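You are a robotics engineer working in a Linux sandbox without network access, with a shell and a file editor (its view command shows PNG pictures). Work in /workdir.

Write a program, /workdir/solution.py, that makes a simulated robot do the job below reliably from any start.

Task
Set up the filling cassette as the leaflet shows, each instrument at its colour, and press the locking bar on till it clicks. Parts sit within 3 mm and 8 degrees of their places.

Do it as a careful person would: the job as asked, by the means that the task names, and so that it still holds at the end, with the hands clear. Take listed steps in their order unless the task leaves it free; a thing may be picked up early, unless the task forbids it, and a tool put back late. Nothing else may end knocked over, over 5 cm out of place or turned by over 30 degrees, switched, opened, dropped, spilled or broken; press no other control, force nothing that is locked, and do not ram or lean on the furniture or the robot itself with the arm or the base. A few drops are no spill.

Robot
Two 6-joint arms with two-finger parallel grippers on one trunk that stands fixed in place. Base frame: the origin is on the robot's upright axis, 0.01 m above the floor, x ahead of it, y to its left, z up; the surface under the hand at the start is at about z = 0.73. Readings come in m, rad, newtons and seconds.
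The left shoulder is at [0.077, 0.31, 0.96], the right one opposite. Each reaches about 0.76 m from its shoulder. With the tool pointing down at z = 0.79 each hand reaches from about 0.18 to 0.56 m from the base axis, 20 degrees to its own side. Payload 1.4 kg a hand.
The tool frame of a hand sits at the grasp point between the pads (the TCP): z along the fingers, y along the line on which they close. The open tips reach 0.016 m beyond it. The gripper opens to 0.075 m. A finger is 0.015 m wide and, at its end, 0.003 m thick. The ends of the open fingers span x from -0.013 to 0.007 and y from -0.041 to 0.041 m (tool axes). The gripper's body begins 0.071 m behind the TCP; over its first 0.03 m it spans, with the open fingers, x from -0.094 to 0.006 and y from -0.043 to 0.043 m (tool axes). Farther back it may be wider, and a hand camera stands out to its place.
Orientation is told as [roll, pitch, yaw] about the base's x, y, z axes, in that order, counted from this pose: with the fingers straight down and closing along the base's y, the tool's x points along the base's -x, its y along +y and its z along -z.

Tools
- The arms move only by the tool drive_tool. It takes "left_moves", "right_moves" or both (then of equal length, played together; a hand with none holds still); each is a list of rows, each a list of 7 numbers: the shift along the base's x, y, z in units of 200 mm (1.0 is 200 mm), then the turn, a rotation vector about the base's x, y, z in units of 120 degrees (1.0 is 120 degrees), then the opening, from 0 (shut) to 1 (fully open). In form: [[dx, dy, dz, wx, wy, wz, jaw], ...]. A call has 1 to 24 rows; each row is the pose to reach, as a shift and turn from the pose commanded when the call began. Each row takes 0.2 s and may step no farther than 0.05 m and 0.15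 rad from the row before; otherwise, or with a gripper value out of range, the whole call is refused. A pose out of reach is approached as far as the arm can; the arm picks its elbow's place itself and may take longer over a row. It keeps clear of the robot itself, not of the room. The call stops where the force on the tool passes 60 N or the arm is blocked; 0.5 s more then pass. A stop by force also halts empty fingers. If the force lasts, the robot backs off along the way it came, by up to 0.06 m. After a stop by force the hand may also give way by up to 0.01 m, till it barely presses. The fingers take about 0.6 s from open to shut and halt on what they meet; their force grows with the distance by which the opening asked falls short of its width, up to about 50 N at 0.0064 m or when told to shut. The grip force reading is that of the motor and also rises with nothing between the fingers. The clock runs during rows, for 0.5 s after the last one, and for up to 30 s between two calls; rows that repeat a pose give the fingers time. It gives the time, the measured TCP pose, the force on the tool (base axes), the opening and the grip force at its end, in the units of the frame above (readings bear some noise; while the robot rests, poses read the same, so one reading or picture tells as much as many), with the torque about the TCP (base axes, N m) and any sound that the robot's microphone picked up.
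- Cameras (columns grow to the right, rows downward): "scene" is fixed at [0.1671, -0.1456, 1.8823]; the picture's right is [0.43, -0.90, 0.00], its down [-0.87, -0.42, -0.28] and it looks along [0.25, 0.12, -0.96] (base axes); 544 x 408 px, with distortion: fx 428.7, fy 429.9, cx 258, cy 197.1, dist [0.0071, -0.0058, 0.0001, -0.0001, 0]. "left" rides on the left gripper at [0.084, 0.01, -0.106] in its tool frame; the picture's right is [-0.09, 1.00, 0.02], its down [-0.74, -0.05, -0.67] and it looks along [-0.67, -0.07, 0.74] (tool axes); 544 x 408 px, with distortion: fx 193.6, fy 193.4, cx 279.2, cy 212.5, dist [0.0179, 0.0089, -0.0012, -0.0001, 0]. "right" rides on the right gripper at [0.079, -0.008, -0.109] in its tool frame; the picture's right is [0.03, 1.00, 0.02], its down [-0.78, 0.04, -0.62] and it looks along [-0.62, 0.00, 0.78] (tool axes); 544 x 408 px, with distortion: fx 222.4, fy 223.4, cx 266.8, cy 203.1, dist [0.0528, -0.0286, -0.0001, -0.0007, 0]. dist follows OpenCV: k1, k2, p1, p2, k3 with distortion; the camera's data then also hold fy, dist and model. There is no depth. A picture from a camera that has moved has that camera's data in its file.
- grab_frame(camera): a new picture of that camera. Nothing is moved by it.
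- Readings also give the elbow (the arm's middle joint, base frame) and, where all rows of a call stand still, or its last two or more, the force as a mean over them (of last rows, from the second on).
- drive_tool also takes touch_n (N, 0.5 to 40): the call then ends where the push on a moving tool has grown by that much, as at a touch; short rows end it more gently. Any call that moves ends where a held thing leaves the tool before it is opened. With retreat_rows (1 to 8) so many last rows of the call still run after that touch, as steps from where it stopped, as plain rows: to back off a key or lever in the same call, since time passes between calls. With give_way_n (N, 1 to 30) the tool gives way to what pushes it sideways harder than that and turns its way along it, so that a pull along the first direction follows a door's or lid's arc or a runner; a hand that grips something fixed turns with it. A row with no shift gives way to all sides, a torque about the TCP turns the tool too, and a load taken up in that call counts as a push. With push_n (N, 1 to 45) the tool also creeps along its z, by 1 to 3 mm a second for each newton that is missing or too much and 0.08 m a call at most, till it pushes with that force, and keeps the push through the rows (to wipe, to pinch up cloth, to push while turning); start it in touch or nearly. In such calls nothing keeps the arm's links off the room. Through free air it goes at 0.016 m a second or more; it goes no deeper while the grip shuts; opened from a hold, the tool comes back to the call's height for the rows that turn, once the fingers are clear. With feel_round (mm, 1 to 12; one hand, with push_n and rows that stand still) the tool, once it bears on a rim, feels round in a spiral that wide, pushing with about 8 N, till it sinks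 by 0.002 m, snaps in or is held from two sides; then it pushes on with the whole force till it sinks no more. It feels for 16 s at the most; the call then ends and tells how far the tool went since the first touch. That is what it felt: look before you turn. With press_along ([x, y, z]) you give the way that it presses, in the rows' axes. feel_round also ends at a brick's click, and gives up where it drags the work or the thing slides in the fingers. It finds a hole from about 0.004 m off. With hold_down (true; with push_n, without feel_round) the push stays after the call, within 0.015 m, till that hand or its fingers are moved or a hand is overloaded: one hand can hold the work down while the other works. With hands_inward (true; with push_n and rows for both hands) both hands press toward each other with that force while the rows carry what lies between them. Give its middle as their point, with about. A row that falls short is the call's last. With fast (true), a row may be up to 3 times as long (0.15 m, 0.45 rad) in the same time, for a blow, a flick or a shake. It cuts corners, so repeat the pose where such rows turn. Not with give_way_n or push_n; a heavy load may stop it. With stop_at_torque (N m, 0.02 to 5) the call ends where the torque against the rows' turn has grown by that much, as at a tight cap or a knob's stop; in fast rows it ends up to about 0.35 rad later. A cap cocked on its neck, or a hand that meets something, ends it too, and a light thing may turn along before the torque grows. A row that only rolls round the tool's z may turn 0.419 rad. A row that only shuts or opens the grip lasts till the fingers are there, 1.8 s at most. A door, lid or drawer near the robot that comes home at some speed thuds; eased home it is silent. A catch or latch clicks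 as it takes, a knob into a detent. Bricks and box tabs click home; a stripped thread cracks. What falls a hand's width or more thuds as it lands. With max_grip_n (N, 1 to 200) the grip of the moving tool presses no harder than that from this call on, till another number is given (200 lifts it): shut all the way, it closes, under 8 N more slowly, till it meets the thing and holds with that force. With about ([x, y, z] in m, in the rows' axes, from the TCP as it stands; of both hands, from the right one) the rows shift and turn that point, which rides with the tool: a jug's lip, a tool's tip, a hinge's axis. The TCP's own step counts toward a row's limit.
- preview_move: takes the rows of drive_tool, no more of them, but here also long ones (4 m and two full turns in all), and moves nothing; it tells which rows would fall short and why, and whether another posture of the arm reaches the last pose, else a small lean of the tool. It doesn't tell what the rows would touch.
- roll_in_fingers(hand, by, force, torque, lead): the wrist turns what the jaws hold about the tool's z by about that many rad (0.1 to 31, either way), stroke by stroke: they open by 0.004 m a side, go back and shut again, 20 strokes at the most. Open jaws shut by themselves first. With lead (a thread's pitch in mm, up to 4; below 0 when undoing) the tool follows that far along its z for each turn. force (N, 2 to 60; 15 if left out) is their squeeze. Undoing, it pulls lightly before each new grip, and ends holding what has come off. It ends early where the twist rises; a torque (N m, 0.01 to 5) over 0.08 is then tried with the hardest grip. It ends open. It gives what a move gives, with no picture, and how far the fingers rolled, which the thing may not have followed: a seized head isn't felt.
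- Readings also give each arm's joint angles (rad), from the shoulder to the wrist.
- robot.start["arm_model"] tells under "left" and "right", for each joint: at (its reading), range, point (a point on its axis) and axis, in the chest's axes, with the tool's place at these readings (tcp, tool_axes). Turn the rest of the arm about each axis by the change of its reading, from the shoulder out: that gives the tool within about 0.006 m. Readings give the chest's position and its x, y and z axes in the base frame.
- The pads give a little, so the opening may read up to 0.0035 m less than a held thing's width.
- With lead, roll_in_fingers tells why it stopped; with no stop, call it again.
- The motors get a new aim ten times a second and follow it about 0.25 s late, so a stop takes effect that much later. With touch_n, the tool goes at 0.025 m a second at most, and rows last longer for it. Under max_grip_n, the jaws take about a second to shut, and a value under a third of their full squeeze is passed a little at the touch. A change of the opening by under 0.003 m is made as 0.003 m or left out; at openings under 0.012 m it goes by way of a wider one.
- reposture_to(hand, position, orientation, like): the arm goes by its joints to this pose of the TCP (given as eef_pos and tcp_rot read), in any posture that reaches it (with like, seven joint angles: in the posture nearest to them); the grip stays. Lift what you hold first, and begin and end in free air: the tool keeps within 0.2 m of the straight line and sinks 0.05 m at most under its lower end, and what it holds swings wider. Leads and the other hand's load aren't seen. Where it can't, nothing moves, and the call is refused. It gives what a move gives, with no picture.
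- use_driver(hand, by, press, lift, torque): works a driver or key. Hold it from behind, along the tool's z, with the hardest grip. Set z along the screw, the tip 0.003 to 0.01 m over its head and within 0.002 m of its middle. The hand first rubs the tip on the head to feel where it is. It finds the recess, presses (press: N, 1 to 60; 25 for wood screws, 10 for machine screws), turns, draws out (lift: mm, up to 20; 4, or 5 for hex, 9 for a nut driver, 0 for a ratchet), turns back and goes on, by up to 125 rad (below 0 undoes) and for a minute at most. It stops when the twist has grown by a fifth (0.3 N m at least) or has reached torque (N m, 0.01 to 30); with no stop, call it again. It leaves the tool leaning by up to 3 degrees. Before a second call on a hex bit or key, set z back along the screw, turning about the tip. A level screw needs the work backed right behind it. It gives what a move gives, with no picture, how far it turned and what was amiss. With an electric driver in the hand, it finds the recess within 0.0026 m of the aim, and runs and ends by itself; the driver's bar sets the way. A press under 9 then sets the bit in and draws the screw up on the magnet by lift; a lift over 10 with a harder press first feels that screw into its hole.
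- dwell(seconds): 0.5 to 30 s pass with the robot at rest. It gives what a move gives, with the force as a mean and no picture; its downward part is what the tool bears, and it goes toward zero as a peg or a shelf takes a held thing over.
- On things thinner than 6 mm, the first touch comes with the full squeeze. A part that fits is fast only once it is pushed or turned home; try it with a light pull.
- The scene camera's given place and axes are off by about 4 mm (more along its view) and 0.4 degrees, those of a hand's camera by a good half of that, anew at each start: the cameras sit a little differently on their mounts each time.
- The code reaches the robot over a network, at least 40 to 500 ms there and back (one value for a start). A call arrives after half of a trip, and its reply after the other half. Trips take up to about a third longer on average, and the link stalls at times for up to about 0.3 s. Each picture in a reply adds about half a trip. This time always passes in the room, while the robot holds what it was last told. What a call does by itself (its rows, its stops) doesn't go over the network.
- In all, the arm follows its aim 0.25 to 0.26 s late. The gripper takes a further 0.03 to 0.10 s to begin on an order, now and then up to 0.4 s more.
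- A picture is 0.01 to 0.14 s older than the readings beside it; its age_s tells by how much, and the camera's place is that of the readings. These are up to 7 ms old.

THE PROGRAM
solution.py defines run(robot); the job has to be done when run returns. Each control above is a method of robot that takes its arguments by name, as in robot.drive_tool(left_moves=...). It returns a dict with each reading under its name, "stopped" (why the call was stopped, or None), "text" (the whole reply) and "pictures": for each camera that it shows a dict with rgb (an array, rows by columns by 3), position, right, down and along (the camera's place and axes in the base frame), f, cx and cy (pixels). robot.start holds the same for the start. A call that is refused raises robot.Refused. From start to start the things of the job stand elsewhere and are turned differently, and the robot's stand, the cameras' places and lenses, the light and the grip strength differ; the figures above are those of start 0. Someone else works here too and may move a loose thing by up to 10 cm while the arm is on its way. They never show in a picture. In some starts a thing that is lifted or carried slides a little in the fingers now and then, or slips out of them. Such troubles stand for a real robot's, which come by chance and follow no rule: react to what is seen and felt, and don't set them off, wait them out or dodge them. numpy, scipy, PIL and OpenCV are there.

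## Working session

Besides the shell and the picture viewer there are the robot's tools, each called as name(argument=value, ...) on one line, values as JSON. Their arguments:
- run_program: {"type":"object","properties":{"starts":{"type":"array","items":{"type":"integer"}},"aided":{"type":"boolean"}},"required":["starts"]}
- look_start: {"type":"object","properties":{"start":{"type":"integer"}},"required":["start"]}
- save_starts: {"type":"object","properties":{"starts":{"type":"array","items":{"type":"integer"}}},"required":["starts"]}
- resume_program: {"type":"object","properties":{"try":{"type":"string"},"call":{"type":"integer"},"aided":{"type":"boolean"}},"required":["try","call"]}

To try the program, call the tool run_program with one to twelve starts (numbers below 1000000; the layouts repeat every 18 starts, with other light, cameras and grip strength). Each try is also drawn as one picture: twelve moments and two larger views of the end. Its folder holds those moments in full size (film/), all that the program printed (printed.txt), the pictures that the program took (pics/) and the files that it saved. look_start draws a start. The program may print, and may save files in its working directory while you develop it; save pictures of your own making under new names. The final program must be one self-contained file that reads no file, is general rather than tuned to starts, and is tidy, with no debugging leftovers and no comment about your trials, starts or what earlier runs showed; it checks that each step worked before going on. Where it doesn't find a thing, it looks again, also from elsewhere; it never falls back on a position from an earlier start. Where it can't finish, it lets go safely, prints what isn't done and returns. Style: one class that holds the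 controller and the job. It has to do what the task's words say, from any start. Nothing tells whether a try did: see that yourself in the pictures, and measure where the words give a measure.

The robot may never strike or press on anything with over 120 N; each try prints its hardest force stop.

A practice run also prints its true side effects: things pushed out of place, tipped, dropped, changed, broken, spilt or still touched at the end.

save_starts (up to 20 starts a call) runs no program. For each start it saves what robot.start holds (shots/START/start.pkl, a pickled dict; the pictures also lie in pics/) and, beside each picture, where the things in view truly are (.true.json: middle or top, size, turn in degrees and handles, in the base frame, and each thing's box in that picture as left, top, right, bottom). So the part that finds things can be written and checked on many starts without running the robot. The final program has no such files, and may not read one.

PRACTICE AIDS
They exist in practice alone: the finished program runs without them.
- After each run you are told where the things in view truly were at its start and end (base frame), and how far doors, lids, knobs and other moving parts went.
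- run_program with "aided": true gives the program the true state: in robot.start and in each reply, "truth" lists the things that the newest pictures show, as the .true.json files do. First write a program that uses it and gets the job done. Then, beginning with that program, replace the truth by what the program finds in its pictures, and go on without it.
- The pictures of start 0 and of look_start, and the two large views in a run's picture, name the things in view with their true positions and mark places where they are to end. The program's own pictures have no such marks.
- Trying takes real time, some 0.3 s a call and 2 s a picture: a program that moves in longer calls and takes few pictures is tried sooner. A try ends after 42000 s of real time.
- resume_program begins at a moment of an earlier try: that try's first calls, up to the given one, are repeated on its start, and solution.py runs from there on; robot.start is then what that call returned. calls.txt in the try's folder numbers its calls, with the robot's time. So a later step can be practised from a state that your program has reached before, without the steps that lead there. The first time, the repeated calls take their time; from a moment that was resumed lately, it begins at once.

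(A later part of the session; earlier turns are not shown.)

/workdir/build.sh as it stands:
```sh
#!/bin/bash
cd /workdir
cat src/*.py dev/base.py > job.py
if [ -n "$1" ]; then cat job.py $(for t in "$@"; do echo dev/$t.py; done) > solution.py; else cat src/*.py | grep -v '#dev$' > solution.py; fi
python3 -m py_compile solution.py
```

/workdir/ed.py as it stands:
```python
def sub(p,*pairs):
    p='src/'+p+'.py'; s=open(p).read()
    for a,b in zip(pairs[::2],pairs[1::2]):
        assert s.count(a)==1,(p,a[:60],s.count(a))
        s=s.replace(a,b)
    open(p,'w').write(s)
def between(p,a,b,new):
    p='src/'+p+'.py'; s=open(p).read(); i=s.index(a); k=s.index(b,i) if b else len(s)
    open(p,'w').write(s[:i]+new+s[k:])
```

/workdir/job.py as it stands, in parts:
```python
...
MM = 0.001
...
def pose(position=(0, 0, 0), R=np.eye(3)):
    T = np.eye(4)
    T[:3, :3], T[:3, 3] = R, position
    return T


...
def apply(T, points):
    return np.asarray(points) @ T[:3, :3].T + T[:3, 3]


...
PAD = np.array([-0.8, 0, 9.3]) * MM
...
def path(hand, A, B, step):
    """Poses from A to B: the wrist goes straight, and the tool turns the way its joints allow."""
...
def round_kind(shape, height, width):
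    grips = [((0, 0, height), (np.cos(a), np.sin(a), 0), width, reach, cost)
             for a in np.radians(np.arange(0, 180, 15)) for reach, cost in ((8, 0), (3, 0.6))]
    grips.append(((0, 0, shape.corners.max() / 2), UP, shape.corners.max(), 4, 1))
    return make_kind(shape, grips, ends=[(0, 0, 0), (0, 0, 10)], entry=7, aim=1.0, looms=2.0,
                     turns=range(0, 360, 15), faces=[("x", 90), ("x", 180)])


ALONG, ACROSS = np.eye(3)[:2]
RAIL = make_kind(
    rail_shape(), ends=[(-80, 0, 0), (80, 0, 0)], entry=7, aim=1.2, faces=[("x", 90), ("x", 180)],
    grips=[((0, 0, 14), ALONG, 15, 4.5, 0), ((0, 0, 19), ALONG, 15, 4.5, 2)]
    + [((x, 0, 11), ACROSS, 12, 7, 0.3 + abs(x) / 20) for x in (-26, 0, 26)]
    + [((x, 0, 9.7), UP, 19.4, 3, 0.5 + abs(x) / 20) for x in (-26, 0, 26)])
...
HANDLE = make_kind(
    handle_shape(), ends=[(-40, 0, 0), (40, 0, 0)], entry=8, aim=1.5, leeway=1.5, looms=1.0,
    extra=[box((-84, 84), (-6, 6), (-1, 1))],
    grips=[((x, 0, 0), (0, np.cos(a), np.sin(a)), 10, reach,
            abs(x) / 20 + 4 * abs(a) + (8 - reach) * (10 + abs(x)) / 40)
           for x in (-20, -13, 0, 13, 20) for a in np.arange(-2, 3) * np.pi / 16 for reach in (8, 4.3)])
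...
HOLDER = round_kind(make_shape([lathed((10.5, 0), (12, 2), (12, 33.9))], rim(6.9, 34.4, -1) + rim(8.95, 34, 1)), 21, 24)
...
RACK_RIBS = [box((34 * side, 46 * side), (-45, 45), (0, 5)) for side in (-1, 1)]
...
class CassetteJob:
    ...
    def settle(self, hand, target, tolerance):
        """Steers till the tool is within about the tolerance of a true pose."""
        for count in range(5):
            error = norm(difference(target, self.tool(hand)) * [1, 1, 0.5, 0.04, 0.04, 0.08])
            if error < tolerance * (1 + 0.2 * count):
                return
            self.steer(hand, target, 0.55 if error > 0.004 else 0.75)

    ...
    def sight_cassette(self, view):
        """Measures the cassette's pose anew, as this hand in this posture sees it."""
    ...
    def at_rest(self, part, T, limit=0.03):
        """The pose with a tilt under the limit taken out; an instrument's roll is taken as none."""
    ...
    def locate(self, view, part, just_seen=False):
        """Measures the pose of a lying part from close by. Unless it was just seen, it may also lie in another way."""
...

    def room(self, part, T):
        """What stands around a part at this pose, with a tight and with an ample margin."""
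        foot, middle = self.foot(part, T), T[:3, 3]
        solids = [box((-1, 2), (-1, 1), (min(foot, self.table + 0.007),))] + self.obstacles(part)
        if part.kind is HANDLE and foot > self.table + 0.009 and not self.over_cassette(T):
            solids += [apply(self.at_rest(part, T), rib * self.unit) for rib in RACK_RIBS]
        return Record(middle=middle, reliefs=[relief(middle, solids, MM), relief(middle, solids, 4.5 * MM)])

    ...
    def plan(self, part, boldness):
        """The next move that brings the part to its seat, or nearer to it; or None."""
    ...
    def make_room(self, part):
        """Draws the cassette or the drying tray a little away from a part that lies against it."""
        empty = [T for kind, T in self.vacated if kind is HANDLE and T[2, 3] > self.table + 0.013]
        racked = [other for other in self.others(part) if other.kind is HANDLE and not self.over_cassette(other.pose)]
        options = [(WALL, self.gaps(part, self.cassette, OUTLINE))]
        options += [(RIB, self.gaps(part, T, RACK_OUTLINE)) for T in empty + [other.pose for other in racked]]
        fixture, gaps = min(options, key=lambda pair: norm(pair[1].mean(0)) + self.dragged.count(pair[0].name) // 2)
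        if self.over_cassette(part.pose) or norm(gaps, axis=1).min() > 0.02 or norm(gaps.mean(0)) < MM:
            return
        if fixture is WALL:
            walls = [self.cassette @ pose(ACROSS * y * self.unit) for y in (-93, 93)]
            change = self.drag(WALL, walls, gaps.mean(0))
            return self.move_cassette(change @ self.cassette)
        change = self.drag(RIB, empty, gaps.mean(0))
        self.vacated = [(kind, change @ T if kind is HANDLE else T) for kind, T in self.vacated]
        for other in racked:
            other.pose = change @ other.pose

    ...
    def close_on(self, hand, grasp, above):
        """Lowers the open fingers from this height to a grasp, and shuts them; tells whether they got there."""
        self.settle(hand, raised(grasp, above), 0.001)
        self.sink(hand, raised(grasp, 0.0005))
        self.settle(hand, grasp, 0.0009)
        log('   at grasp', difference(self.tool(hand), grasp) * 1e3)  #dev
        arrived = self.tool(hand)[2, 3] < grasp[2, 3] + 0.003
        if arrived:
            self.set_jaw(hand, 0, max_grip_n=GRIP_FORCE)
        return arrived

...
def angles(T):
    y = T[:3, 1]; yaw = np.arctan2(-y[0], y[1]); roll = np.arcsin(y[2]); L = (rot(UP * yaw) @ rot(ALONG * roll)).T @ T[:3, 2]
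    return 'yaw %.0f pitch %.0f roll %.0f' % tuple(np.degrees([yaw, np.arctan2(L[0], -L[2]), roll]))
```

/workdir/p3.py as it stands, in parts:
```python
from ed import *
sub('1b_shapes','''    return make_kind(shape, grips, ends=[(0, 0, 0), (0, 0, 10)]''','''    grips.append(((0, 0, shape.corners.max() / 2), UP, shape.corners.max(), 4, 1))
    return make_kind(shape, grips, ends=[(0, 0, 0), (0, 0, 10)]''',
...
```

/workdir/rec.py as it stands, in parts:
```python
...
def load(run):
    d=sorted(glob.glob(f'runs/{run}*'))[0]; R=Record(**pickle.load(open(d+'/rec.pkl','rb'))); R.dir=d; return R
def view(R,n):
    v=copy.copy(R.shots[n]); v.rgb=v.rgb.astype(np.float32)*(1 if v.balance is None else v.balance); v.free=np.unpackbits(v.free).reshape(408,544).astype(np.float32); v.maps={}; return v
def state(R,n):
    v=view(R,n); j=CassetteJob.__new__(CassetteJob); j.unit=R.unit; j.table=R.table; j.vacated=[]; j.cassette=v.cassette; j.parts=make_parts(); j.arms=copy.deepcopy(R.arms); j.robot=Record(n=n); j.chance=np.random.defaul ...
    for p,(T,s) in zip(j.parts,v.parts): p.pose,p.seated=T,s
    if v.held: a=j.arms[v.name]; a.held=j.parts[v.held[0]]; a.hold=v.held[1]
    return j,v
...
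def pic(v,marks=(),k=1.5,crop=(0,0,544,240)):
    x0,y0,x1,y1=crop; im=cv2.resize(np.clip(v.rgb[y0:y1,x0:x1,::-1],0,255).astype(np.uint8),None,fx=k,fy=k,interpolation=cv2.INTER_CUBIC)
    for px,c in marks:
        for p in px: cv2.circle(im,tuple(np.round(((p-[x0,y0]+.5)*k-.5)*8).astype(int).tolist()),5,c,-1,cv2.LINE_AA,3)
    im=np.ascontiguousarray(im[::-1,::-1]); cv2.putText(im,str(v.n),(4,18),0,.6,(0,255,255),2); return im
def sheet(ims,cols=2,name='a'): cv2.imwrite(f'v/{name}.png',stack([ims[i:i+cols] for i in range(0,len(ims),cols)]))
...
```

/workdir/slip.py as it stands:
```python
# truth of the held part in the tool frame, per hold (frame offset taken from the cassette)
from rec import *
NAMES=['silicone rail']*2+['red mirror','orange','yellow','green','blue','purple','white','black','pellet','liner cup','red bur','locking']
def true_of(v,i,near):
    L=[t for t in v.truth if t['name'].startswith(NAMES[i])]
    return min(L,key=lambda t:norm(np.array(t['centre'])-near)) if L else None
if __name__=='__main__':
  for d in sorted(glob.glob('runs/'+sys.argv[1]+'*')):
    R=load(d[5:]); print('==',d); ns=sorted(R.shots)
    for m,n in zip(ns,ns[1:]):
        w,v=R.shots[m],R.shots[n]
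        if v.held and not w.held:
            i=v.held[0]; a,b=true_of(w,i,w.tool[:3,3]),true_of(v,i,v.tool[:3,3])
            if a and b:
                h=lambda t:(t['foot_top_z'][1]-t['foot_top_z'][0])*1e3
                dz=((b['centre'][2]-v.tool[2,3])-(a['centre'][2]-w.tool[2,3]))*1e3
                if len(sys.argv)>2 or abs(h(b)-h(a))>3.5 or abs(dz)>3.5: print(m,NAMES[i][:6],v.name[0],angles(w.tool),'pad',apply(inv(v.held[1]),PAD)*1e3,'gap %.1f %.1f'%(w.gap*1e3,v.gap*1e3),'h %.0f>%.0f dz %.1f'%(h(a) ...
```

```bash
cd /workdir && cat > q1.py <<'E'
from slip import *
R=load('028_start41')
for n in list(range(498,506))+list(range(480,488)):
    name,k,r=R.calls[n-1]
    if name!='drive_tool': print(n,name); continue
    rows=k.get('left_moves'); print(n,len(rows),np.array(rows[-1][:3])*200,np.array(r['left_eef_pos'])*1e3,r['left_contact_force'],r['stopped'] and r['stopped'][:60])
print([ (T[:3,3]*1e3).round(1) for T in R.vacated])
E
OMP_NUM_THREADS=1 python3 q1.py; grep -h "at grasp" runs/028_start41/log.txt | tail -12;  grep -c STOPPED runs/02[4-8]*/log.txt; grep -h "passed its limit" runs/02[0-8]*/log.txt | grep STOPPED | cut -c1-110
```

```text
498 5 [  0.3   1.4 -35.5] [409.9 292.8 792.2] [1.0, -1.0, 0.7] None
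499 grab_frame
500 1 [ 2.2  0.1 -2.5] [412.5 292.5 789.3] [2.0, 0.7, 0.3] None
501 5 [ -0.5   0.1 -19.1] [410.8 292.8 778. ] [-16.6, 0.7, 45.3] None
502 1 [ 0.8 -0.  -3.8] [408.7 293.1 776.2] [-19.4, 0.8, 55.1] None
503 1 [ 1.6 -0.2 -0.8] [412.3 293.7 782.9] [-7.0, 0.2, 24.6] stopped in row 1 (left hand): the force on the tool passed i
504 4 [ 0.  0. 15.] [408.  293.8 789.5] [0.2, -0.2, -3.3] None
505 4 [-4.7  0.1 31.8] [403.4 294.8 822.8] [0.0, -0.4, -2.5] None
480 2 [0. 0. 0.] [425.7 291.9 824. ] [0.4, -0.2, -0.4] None
481 5 [  0.6   0.5 -34. ] [426.7 290.7 791.9] [-0.9, 0.3, 2.0] None
482 grab_frame
483 2 [ 1.6  0.2 -3.8] [427.2 290.9 787.9] [-2.5, 0.3, 1.3] None
484 5 [  0.7  -0.5 -19.2] [428.3 292.2 769.8] [-0.6, 0.0, 2.1] None
485 1 [ 0.  -0.9 -0.3] [428.1 291.8 769.5] [-1.1, -0.7, 1.4] None
486 2 [0. 0. 0.] [428.4 291.7 769. ] [-0.5, -0.4, 2.0] None
487 grab_frame
[array([ 412.7, -311.6,  745.9]), array([ 337. , -313. ,  746.6]), array([ 327. , -316. ,  747.4]), array([449.4, 260.2, 760.5]), array([449.4, 350.3, 759.1]), array([452.1, 201.8, 759.6]), array([439.3, 161.6, 745.8]), array([448.5, 410. , 758.8]), array([450., 230., 760.]), array([449.8, 320.3, 758.8]), array([447.9, 381.3, 760.2]), array([430.7, 158.5, 746. ]), array([451.4, 289.3, 758.4])]
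   at grasp [-0.6 -0.1 -1.5 -1.1 -3.3  2.3]
   at grasp [0.1 0.2 0.6 2.4 5.5 0.8]
   at grasp [ 0.2  0.5 -0.6  0.1  0.5  3.2]
   at grasp [-0.3  0.  -0.8 -0.4 -1.4 -3.1]
   at grasp [ 0.9 -0.1 -0.4  0.  -2.5  1.1]
   at grasp [-0.2  0.9 -0.7 -2.3  1.6  2.4]
   at grasp [-0.4 -0.4  0.   1.8 -2.1 -0.8]
   at grasp [-0.4  0.5  0.2 -0.7 -1.   5.9]
   at grasp [ -4.6  -1.1   7.3 -11.2  19.3   6.4]
   at grasp [ -5.2  -0.6   8.  -11.5  24.8   5.2]
   at grasp [-4.9  0.8  6.9  4.  22.2  2.6]
   at grasp [-3.8  0.3  5.7  3.6 18.6  0.7]
runs/026_start20/log.txt:0
runs/026_start24/log.txt:0
runs/026_start25/log.txt:0
runs/026_start27/log.txt:0
runs/026_start29/log.txt:0
runs/026_start34/log.txt:0
runs/027_start25/log.txt:0
runs/027_start34/log.txt:0
runs/028_start36/log.txt:0
runs/028_start37/log.txt:0
runs/028_start39/log.txt:0
runs/028_start40/log.txt:0
runs/028_start41/log.txt:3
runs/028_start43/log.txt:0
runs/028_start46/log.txt:0
runs/028_start47/log.txt:0
  STOPPED 503 stopped in row 1 (left hand): the force on the tool passed its limit at 63 N (the readings are f
  STOPPED 517 stopped in row 1 (left hand): the force on the tool passed its limit at 64 N (the readings are f
```

```bash
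cd /workdir && cat > q2.py <<'E'
from slip import *
D=[]
for d in sorted(glob.glob('runs/02[4-8]*')):
    if not os.path.exists(d+'/rec.pkl'): continue
    R=load(d[5:]); C=R.calls
    for i,(name,k,r) in enumerate(C):
        if k.get('max_grip_n')==25:
            hand='left' if 'left_moves' in k else 'right'
            j=i-1
            while C[j][0]=='drive_tool' and C[j][1][hand+'_moves'][-1][2]*200>-7: j-=1
            if C[j][0]!='drive_tool': continue
            D.append(((C[j][2][hand+'_eef_pos'][2]-C[i-1][2][hand+'_eef_pos'][2])*1e3,C[j][2][hand+'_contact_force'][2],i-1-j,C[i-1][2][hand+'_contact_force'][2]))
D=np.array(D); print(len(D)); print(np.percentile(D,[0,5,50,95,99,100],axis=0)); print(D[np.argsort(-D[:,0])[:8]]); print(D[np.argsort(-D[:,1])[:8]])
E
OMP_NUM_THREADS=1 python3 q2.py
```

```text
312
[[-1.8 -3.3  0.  -2.8]
 [-0.2  0.7  0.  -0.6]
 [ 0.   1.7  0.   1.3]
 [ 2.3  2.8  2.   2.8]
 [ 3.1  3.8  3.   3.8]
 [ 3.7 30.6  5.  41. ]]
[[ 3.7  2.1  2.  -0.7]
 [ 3.5  2.3  2.  -0.1]
 [ 3.3  1.6  1.   2.1]
 [ 3.1  2.   2.   1.1]
 [ 3.   1.3  2.   0.3]
 [ 2.9  1.4  1.   1.1]
 [ 2.7  2.4  1.   1.1]
 [ 2.7  1.8  1.   1.2]]
[[ 2.3 30.6  5.  41. ]
 [ 0.   3.9  2.   3. ]
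 [ 0.   3.8  0.   3.8]
 [ 0.   3.8  0.   3.8]
 [ 0.   3.7  0.   3.7]
 [ 0.5  3.3  1.   4.1]
 [ 0.7  3.2  1.   0.3]
 [ 0.   3.1  0.   3.1]]
```

```bash
cd /workdir && cp -r src src_v8pre && cat > q3.py <<'E'
from ed import *
sub('3b_job','''            solids += [apply(self.at_rest(part, T), rib * self.unit) for rib in RACK_RIBS]
''','''            slot = next((S for S in self.empty_slots() if abs((inv(S) @ T)[1, 3]) < 0.016), self.at_rest(part, T))
            solids += [apply(slot, rib * self.unit) for rib in RACK_RIBS]
''','''    def room(self, part, T):
''','''    def empty_slots(self):
        """The poses in which instruments lay in the drying tray."""
        return [T for kind, T in self.vacated if kind is HANDLE and T[2, 3] > self.table + 0.013]

    def room(self, part, T):
''')
sub('3c_job','''        empty = [T for kind, T in self.vacated if kind is HANDLE and T[2, 3] > self.table + 0.013]
''','''        empty = self.empty_slots()
''','''        self.settle(hand, grasp, 0.0009)
''','''        if self.reply[hand + "_contact_force"][2] < 20:
            self.settle(hand, grasp, 0.0009)
''')
E
python3 q3.py && ./build.sh full drop && cat > q4.py <<'E'
from slip import *
R=load('028_start41'); j,v=state(R,496); j.dragged=[]
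kinds=[RAIL]*3+[HANDLE]*10
p=j.parts[9]; print(p.pose[:3,3]*1e3)
for vac in ([],list(zip(kinds,R.vacated))):
    j.vacated=vac; m=j.plan(p,0)
    print(m and (m.hand,angles(p.pose@m.grip),apply(m.grip,PAD)*1e3,m.final,m.cost,m.goal[:3,3]*1e3))
for dx in range(-30,31,5):
    p.pose=R.vacated[-1]@pose(ALONG*dx*1e-3); m=j.plan(p,0)
    print(dx,m and (m.hand,angles(p.pose@m.grip),apply(m.grip,PAD)*1e3,m.final,round(m.cost,1),m.goal[:3,3]*1e3))
E
OMP_NUM_THREADS=1 python3 q4.py
```

```text
[435.5 289.8 760.9]
('left', 'yaw 1 pitch 25 roll 0', array([-20.7,   0. ,   1. ]), True, np.float64(2.0403904803276722), array([417.5, -83.3, 762.1]))
('left', 'yaw 1 pitch 10 roll -11', array([13.4, -0.1, -0.3]), True, np.float64(3.0602710476495254), array([417.5, -83.3, 762.1]))
-30 ('left', 'yaw 0 pitch 10 roll -11', array([13.4, -0.1, -0.3]), True, np.float64(3.1), array([417.5, -83.3, 762.1]))
-25 ('left', 'yaw 0 pitch 10 roll -11', array([13.4, -0.1, -0.3]), True, np.float64(3.1), array([417.5, -83.3, 762.1]))
-20 ('left', 'yaw 0 pitch 10 roll -11', array([13.4, -0.1, -0.3]), True, np.float64(3.1), array([417.5, -83.3, 762.1]))
-15 ('left', 'yaw 0 pitch 10 roll -11', array([13.4, -0.1, -0.3]), True, np.float64(3.1), array([417.5, -83.3, 762.1]))
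-10 ('left', 'yaw 0 pitch 10 roll -11', array([13.4, -0.1, -0.3]), True, np.float64(3.1), array([417.5, -83.3, 762.1]))
-5 ('left', 'yaw 0 pitch 10 roll -11', array([13.4, -0.1, -0.3]), True, np.float64(3.1), array([417.5, -83.3, 762.1]))
0 ('left', 'yaw 0 pitch 25 roll 0', array([-20.7,   0. ,   1. ]), True, np.float64(2.0), array([417.5, -83.3, 762.1]))
5 ('left', 'yaw 0 pitch 25 roll 0', array([-20.7,   0. ,   1. ]), True, np.float64(1.7), array([417.5, -83.3, 762.1]))
10 ('left', 'yaw 0 pitch 25 roll 0', array([-20.7,   0. ,   1. ]), True, np.float64(1.7), array([417.5, -83.3, 762.1]))
15 ('left', 'yaw 0 pitch 25 roll 0', array([-20.7,   0. ,   1. ]), True, np.float64(1.7), array([417.5, -83.3, 762.1]))
20 ('left', 'yaw 0 pitch 25 roll 0', array([-20.7,   0. ,   1. ]), True, np.float64(1.7), array([417.5, -83.3, 762.1]))
25 ('left', 'yaw 0 pitch 25 roll 0', array([-20.7,   0. ,   1. ]), True, np.float64(1.7), array([417.5, -83.3, 762.1]))
30 ('left', 'yaw 0 pitch 25 roll 0', array([-20.7,   0. ,   1. ]), True, np.float64(1.7), array([417.5, -83.3, 762.1]))
```

run_program(starts=[41], aided=true)

```text
start 41: the program ran to its end; ended at 751 s after 399 calls; force stops 0; side effects: none; picture: runs/029_start41/film.png
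truly, at the start (base frame, m): filling cassette middle [0.414, 0.006, 0.761], turned -87.0 degrees; silicone rail middle [0.347, -0.31, 0.759], turned 95.0 degrees; silicone rail middle [0.394, -0.318, 0.759], turned -80.0 degrees; red mirror middle [0.45, 0.264, 0.765], turned -89.0 degrees; orange explorer middle [0.448, 0.354, 0.765], turned -89.0 degrees; yellow pocket probe middle [0.452, 0.204, 0.765], turned -89.0 degrees; green excavator middle [0.447, 0.413, 0.765], turned -89.0 degrees; blue plugger middle [0.451, 0.234, 0.765], turned -89.0 degrees; purple burnisher middle [0.449, 0.324, 0.765], turned -89.0 degrees; white liner applicator middle [0.448, 0.383, 0.765], turned -89.0 degrees; black composite paddle middle [0.45, 0.293, 0.765], turned -89.0 degrees; red bur stand middle [0.513, -0.244, 0.769], turned -58.0 degrees; liner cup middle [0.516, -0.322, 0.763], turned 93.0 degrees; pellet holder middle [0.534, -0.367, 0.767], turned 61.0 degrees; locking bar middle [0.465, -0.305, 0.757], turned 92.0 degrees; cream fittings tray middle [0.445, -0.309, 0.748], turned -84.0 degrees
truly, at the end (base frame, m): filling cassette middle [0.414, 0.006, 0.761], turned -87.0 degrees; silicone rail middle [0.371, 0.029, 0.759], turned 93.0 degrees; silicone rail middle [0.454, 0.033, 0.759], turned -87.0 degrees; red mirror middle [0.406, 0.126, 0.764], turned -87.0 degrees; orange explorer middle [0.407, 0.098, 0.764], turned -87.0 degrees; yellow pocket probe middle [0.411, 0.072, 0.764], turned -87.0 degrees; green excavator middle [0.411, 0.044, 0.764], turned -87.0 degrees; blue plugger middle [0.413, 0.018, 0.764], turned -87.0 degrees; purple burnisher middle [0.415, -0.009, 0.764], turned -87.0 degrees; white liner applicator middle [0.417,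 -0.036, 0.764], turned -87.0 degrees; black composite paddle middle [0.418, -0.062, 0.764], turned -87.0 degrees; red bur stand middle [0.513, -0.244, 0.769], turned -58.0 degrees; liner cup middle [0.516, -0.322, 0.763], turned 93.0 degrees; pellet holder middle [0.34, -0.096, 0.765], turned -23.0 degrees; locking bar middle [0.465, -0.305, 0.757], turned 92.0 degrees; cream fittings tray middle [0.445, -0.309, 0.748], turned -84.0 degrees
Stopped: no grip brings the pellet holder to its place. Not done: pellet holder, liner cup, bur stand, locking bar.
real 891 s, 399 calls, 137 pictures, not seated: ['pellet holder', 'liner cup', 'bur stand', 'locking bar']
```

```bash
cd /workdir && grep -v "^ *fit\|cassette \[\|error\|clear\|at grasp\|  gap\|down " runs/029_start41/log.txt | cut -c1-170 | tail -70
```

```text
  found 92 rail [ 341.8 -221.   758.5] [ 0.1 -0.   1. ]
PLAN 92 rail right yaw 4 pitch 15 roll 6 > yaw 2 pitch 14 roll -0 cost 0.3 [ 0.  -0.  18.3] 
  JUDGE 113 rail True [-0.   0.2  0. ] 0.63
PLAN 113 red instrument left yaw 1 pitch 20 roll 0 > yaw 2 pitch 20 roll 0 cost 2.1 [-20.7   0.    0.7] 
  JUDGE 139 red instrument True [-0.2  0.3  0. ] 0.65
PLAN 139 orange instrument left yaw 0 pitch 5 roll 0 > yaw 2 pitch 5 roll 0 cost 1.0 [0.  0.  3.1] 
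   SLID 153
  JUDGE 162 orange instrument True [-0.6  0.2 -0. ] 0.72
PLAN 162 yellow instrument left yaw 1 pitch 5 roll 0 > yaw 2 pitch 5 roll 0 cost 1.0 [0.  0.  3.1] 
PLAN 164 yellow instrument left yaw 0 pitch 5 roll -0 > yaw 2 pitch 5 roll 0 cost 0.1 [ 0.   0.  -0.7] 
  JUDGE 188 yellow instrument True [ 0.7  0.2 -0. ] 0.75
PLAN 188 green instrument left yaw 0 pitch 5 roll 0 > yaw 2 pitch 5 roll 0 cost 0.1 [-0.   0.  -0.7] 
  JUDGE 210 green instrument True [-0.2 -0.7  0. ] 0.48
PLAN 210 blue instrument left yaw 0 pitch 5 roll 0 > yaw 2 pitch 5 roll 0 cost 0.1 [ 0.   0.  -0.7] 
  JUDGE 232 blue instrument True [0.6 0.3 0. ] 0.42
PLAN 232 purple instrument left yaw 0 pitch 5 roll 0 > yaw 2 pitch 5 roll 0 cost 0.1 [ 0.   0.  -0.7] 
DROP 244 purple instrument
SETBACK 244 dropped for a test
 search purple instrument [413.5   9.4]
  found 246 purple instrument [417.8  57.9 769.7] [0. 0. 1.]
  confirm 248 [0.79, 0.8, 0.78, 0.8]
  found 248 purple instrument [414.7  57.9 772.5] [0. 0. 1.]
PLAN 248 purple instrument left yaw 2 pitch 5 roll 0 > yaw 2 pitch 5 roll 0 cost 1.1 [0.  0.  3.1] 
  JUDGE 276 purple instrument True [0.7 0.5 0. ] 0.41
PLAN 276 white instrument left yaw 0 pitch 10 roll 0 > yaw 2 pitch 10 roll -0 cost 0.1 [-0.   0.  -0.2] 
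  JUDGE 300 white instrument True [ 1.  -0.5 -0. ] 0.80
PLAN 300 black instrument left yaw 0 pitch 20 roll 0 > yaw 2 pitch 20 roll 0 cost 2.1 [-20.7   0.    0.7] 
  STOPPED 311 stopped in row 5 (left hand): the held thing left the tool; the commanded pose is now the measured one
SETBACK 311 stopped in row 5 (left hand): the held thing left the tool; the commanded pose is now the measured one
 search black instrument [448.5 290.1]
  found 316 black instrument [448.  290.3 760.2] [0. 0. 1.]
  confirm 318 [1.36, 1.36, 1.36, 1.36]
  found 318 black instrument [447.8 289.3 761. ] [0. 0. 1.]
PLAN 318 black instrument left yaw 0 pitch 10 roll 0 > yaw 2 pitch 10 roll 0 cost 2.7 [-20.7   0.   -0.2] 
  JUDGE 350 black instrument True [0.7 0.7 0. ] 0.75
PLAN 350 pellet holder right yaw -15 pitch 5 roll -0 > yaw 47 pitch 5 roll 0 cost 0.0 [-0.  0. 21.] 
DROP 368 pellet holder
SETBACK 368 dropped for a test
 search pellet holder [ 356.  -122.9]
  found 372 pellet holder [ 341.2 -116.   770.1] [-0.   1.  -0.3]
  confirm 374 [0.68, 0.68, 0.36, 0.65]
  found 374 pellet holder [ 340.6 -115.3  770.1] [-0.   1.  -0.3]
SETBACK 374 no grip brings the pellet holder to its place
 search pellet holder [ 340.6 -115.3]
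  found 376 pellet holder [ 341.9 -111.7  760. ] [-0.  1.  0.]
  confirm 378 [0.05, 0.36, -0.32, 0.12]
  found 378 pellet holder [ 340.7 -114.4  771. ] [-0.   0.9 -0.3]
SETBACK 378 no grip brings the pellet holder to its place
 search pellet holder [ 340.7 -114.4]
  found 380 pellet holder [ 342.8 -113.   760. ] [-0.  1.  0.]
  confirm 382 [0.37, 0.44, 0.5, 0.63]
  found 382 pellet holder [ 340.3 -115.2  769.9] [-0.   1.  -0.3]
SETBACK 382 no grip brings the pellet holder to its place
 search pellet holder [ 340.3 -115.2]
  found 384 pellet holder [326.6 -80.5 760. ] [0. 1. 0.]
  confirm 386 [-0.08, 0.12, -0.08, 0.14]
  found 386 pellet holder [ 340.8 -114.1  770.6] [-0.  -1.  -0.2]
PLAN 386 pellet holder right yaw -72 pitch 5 roll -15 > yaw -16 pitch -9 roll -15 cost 4.1 [ 1.1 -4.  20.6] [ 410.8 -384.6  758.8]
SETBACK 388 no grip brings the pellet holder to its place
 search pellet holder [ 340.1 -115. ]
  found 390 pellet holder [327.3 -82.2 762.3] [0. 1. 0.]
  confirm 392 [0.21, 0.46, 0.12, 0.47]
  found 392 pellet holder [ 340.9 -114.2  771.4] [ 0.  -0.9 -0.3]
SETBACK 392 no grip brings the pellet holder to its place
 search pellet holder [ 340.9 -114.2]
  found 394 pellet holder [ 342.5 -112.5  761.1] [-0.  1.  0.]
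  confirm 396 [0.41, 0.53]
  found 396 pellet holder [ 340.3 -115.3  770. ] [-0.1  1.  -0.2]
SETBACK 396 no grip brings the pellet holder to its place
GIVEUP 396 pellet holder no grip brings the pellet holder to its place
```

View /workdir/runs/029_start41/film.png

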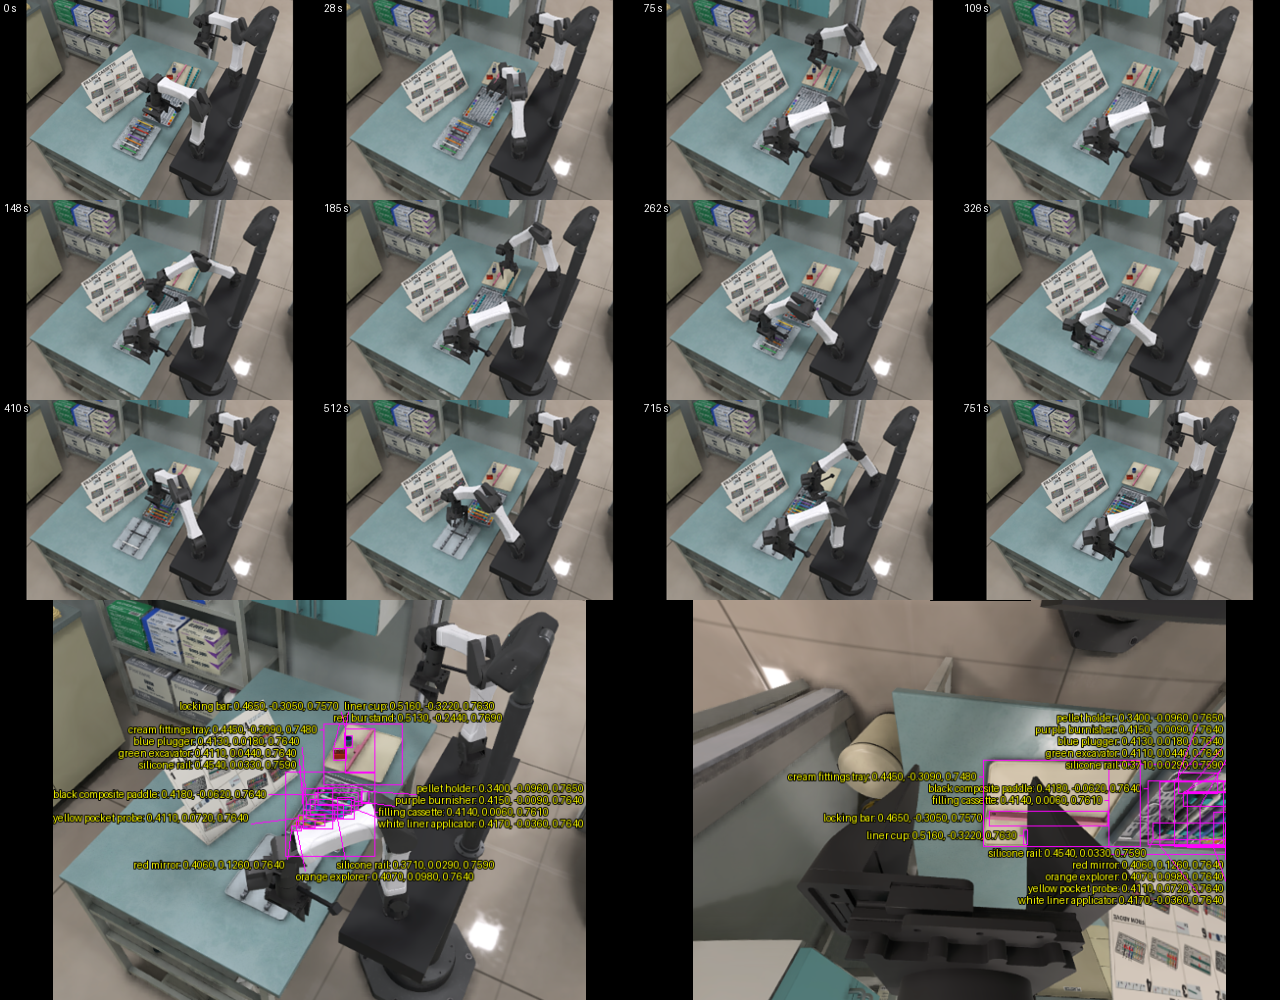

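```bash
cd /workdir && cat > q5.py <<'E'
from slip import *
import job
R=load('029_start41')
kinds=[RAIL]*3+[HANDLE]*(len(R.vacated)-4)+[HOLDER]
print([(T[:3,3]*1e3).round() for T in R.vacated])
rel=job.relief
ims=[]
for n in (376,380,384,388,390,394):
    j,v=state(R,n); p=j.parts[10]
    print(n,p.pose is not None)
j,v=state(R,388); p=j.parts[10]; j.vacated=list(zip(kinds,R.vacated)); j.sight_cassette(v); j.locate(v,p)
print(inv(j.cassette)@p.pose, (inv(j.cassette)@p.pose)[:3,3]/j.unit)
for er in range(0,7):
    job.relief=lambda m,s,g: cv2.erode(rel(m,s,g),None,iterations=er) if g<2*MM and norm(m-p.pose[:3,3])<1e-6 else rel(m,s,g)
    t=time.time(); m=j.plan(p,0)
    print(er,m and (m.hand,angles(p.pose@m.grip),apply(m.grip,PAD)*1e3,m.final,round(m.cost,1),m.opening-m.width,m.goal[:3,3]*1e3),time.time()-t)
sheet([pic(view(R,n)) for n in (372,374,386,388)])
E
OMP_NUM_THREADS=1 python3 q5.py; grep -l "no grip" runs/0[12]*/log.txt | xargs grep -c "SETBACK.*no grip"
```

```text
[array([ 384., -321.,  746.]), array([ 337., -312.,  747.]), array([ 343., -220.,  747.]), array([449., 262., 761.]), array([450., 351., 758.]), array([452., 202., 758.]), array([449., 410., 759.]), array([450., 230., 761.]), array([450., 322., 759.]), array([449., 379., 760.]), array([449., 291., 760.]), array([ 525., -373.,  745.])]
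376 False
380 False
384 False
388 True
390 False
394 False
[[-0.3  0.3 -0.9  0.1]
 [ 0.9  0.1 -0.3 -0.1]
 [ 0.  -1.  -0.3  0. ]
 [ 0.   0.   0.   1. ]] [111.2 -70.4  21.7]
0 None 2.6125664710998535
1 None 2.8095030784606934
2 None 2.8320798873901367
3 None 2.711437225341797
4 None 2.7347631454467773
5 None 2.529651641845703
6 ('right', 'yaw 21 pitch 15 roll -17', array([ 0. , -4.1, 17.5]), False, np.float64(8.4), np.float64(0.0032000000000000015), array([ 349.2, -324.7,  759.3])) 4.860491752624512
runs/011_start10/log.txt:23
runs/011_start5/log.txt:29
runs/012_start0/log.txt:1
runs/012_start3/log.txt:4
runs/012_start5/log.txt:10
runs/012_start7/log.txt:3
runs/012_start8/log.txt:4
runs/012_start9/log.txt:4
runs/013_start10/log.txt:1
runs/013_start12/log.txt:1
runs/014_start1/log.txt:12
runs/014_start11/log.txt:1
runs/014_start12/log.txt:6
runs/014_start3/log.txt:1
runs/014_start4/log.txt:16
runs/014_start5/log.txt:9
runs/014_start7/log.txt:6
runs/014_start8/log.txt:1
runs/014_start9/log.txt:9
runs/017_start19/log.txt:7
runs/017_start21/log.txt:6
runs/017_start23/log.txt:1
runs/017_start38/log.txt:2
runs/018_start19/log.txt:3
runs/018_start23/log.txt:2
runs/018_start24/log.txt:4
runs/020_start24/log.txt:7
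runs/020_start25/log.txt:1
runs/020_start26/log.txt:6
runs/020_start28/log.txt:28
runs/020_start29/log.txt:8
runs/020_start31/log.txt:7
runs/021_start20/log.txt:1
runs/022_start25/log.txt:5
runs/026_start24/log.txt:1
runs/026_start34/log.txt:6
runs/027_start34/log.txt:2
runs/028_start37/log.txt:7
runs/028_start41/log.txt:2
runs/029_start41/log.txt:6
```

View /workdir/v/a.png

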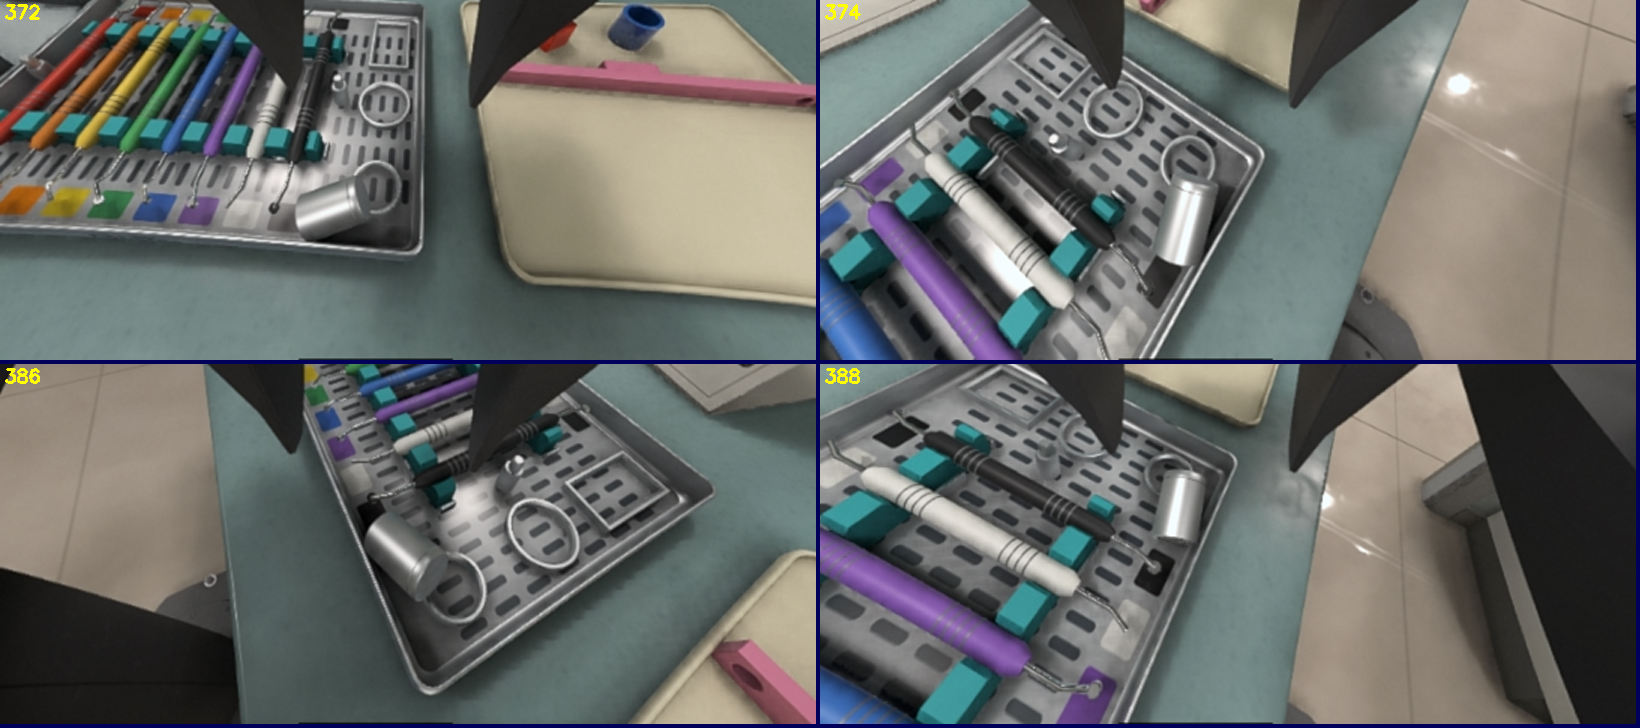

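```bash
cd /workdir && cat > q6.py <<'E'
from ed import *
sub('1b_shapes','''    grips = [((0, 0, height), (np.cos(a), np.sin(a), 0), width, reach, cost)
             for a in np.radians(np.arange(0, 180, 15)) for reach, cost in ((8, 0), (3, 0.6))]
''','''    grips = [((0, 0, z), (np.cos(a), np.sin(a), 0), width, reach, cost) for a in np.radians(np.arange(0, 180, 15))
             for z, reach, cost in ((height, 8, 0), (height, 3, 0.6), (height / 2, 3, 4))]
''')
E
python3 q6.py; ./build.sh full drop; sed -i 's/for er in range(0,7)/for er in range(0,3)/; /^sheet/d' q5.py; OMP_NUM_THREADS=1 python3 q5.py | tail -3
```

```text
0 ('right', 'yaw 106 pitch 0 roll 14', array([ 0.9, -3.4,  9.7]), False, np.float64(7.1), np.float64(0.0063999999999999994), array([ 396.4, -362.2,  758.9])) 6.983412742614746
1 ('right', 'yaw 106 pitch 0 roll 14', array([ 0.9, -3.4,  9.7]), False, np.float64(7.1), np.float64(0.0063999999999999994), array([ 396.4, -362.2,  758.9])) 6.813509941101074
2 ('right', 'yaw 106 pitch 0 roll 14', array([ 0.9, -3.4,  9.7]), False, np.float64(7.1), np.float64(0.0063999999999999994), array([ 396.4, -362.2,  758.9])) 7.192925930023193
```

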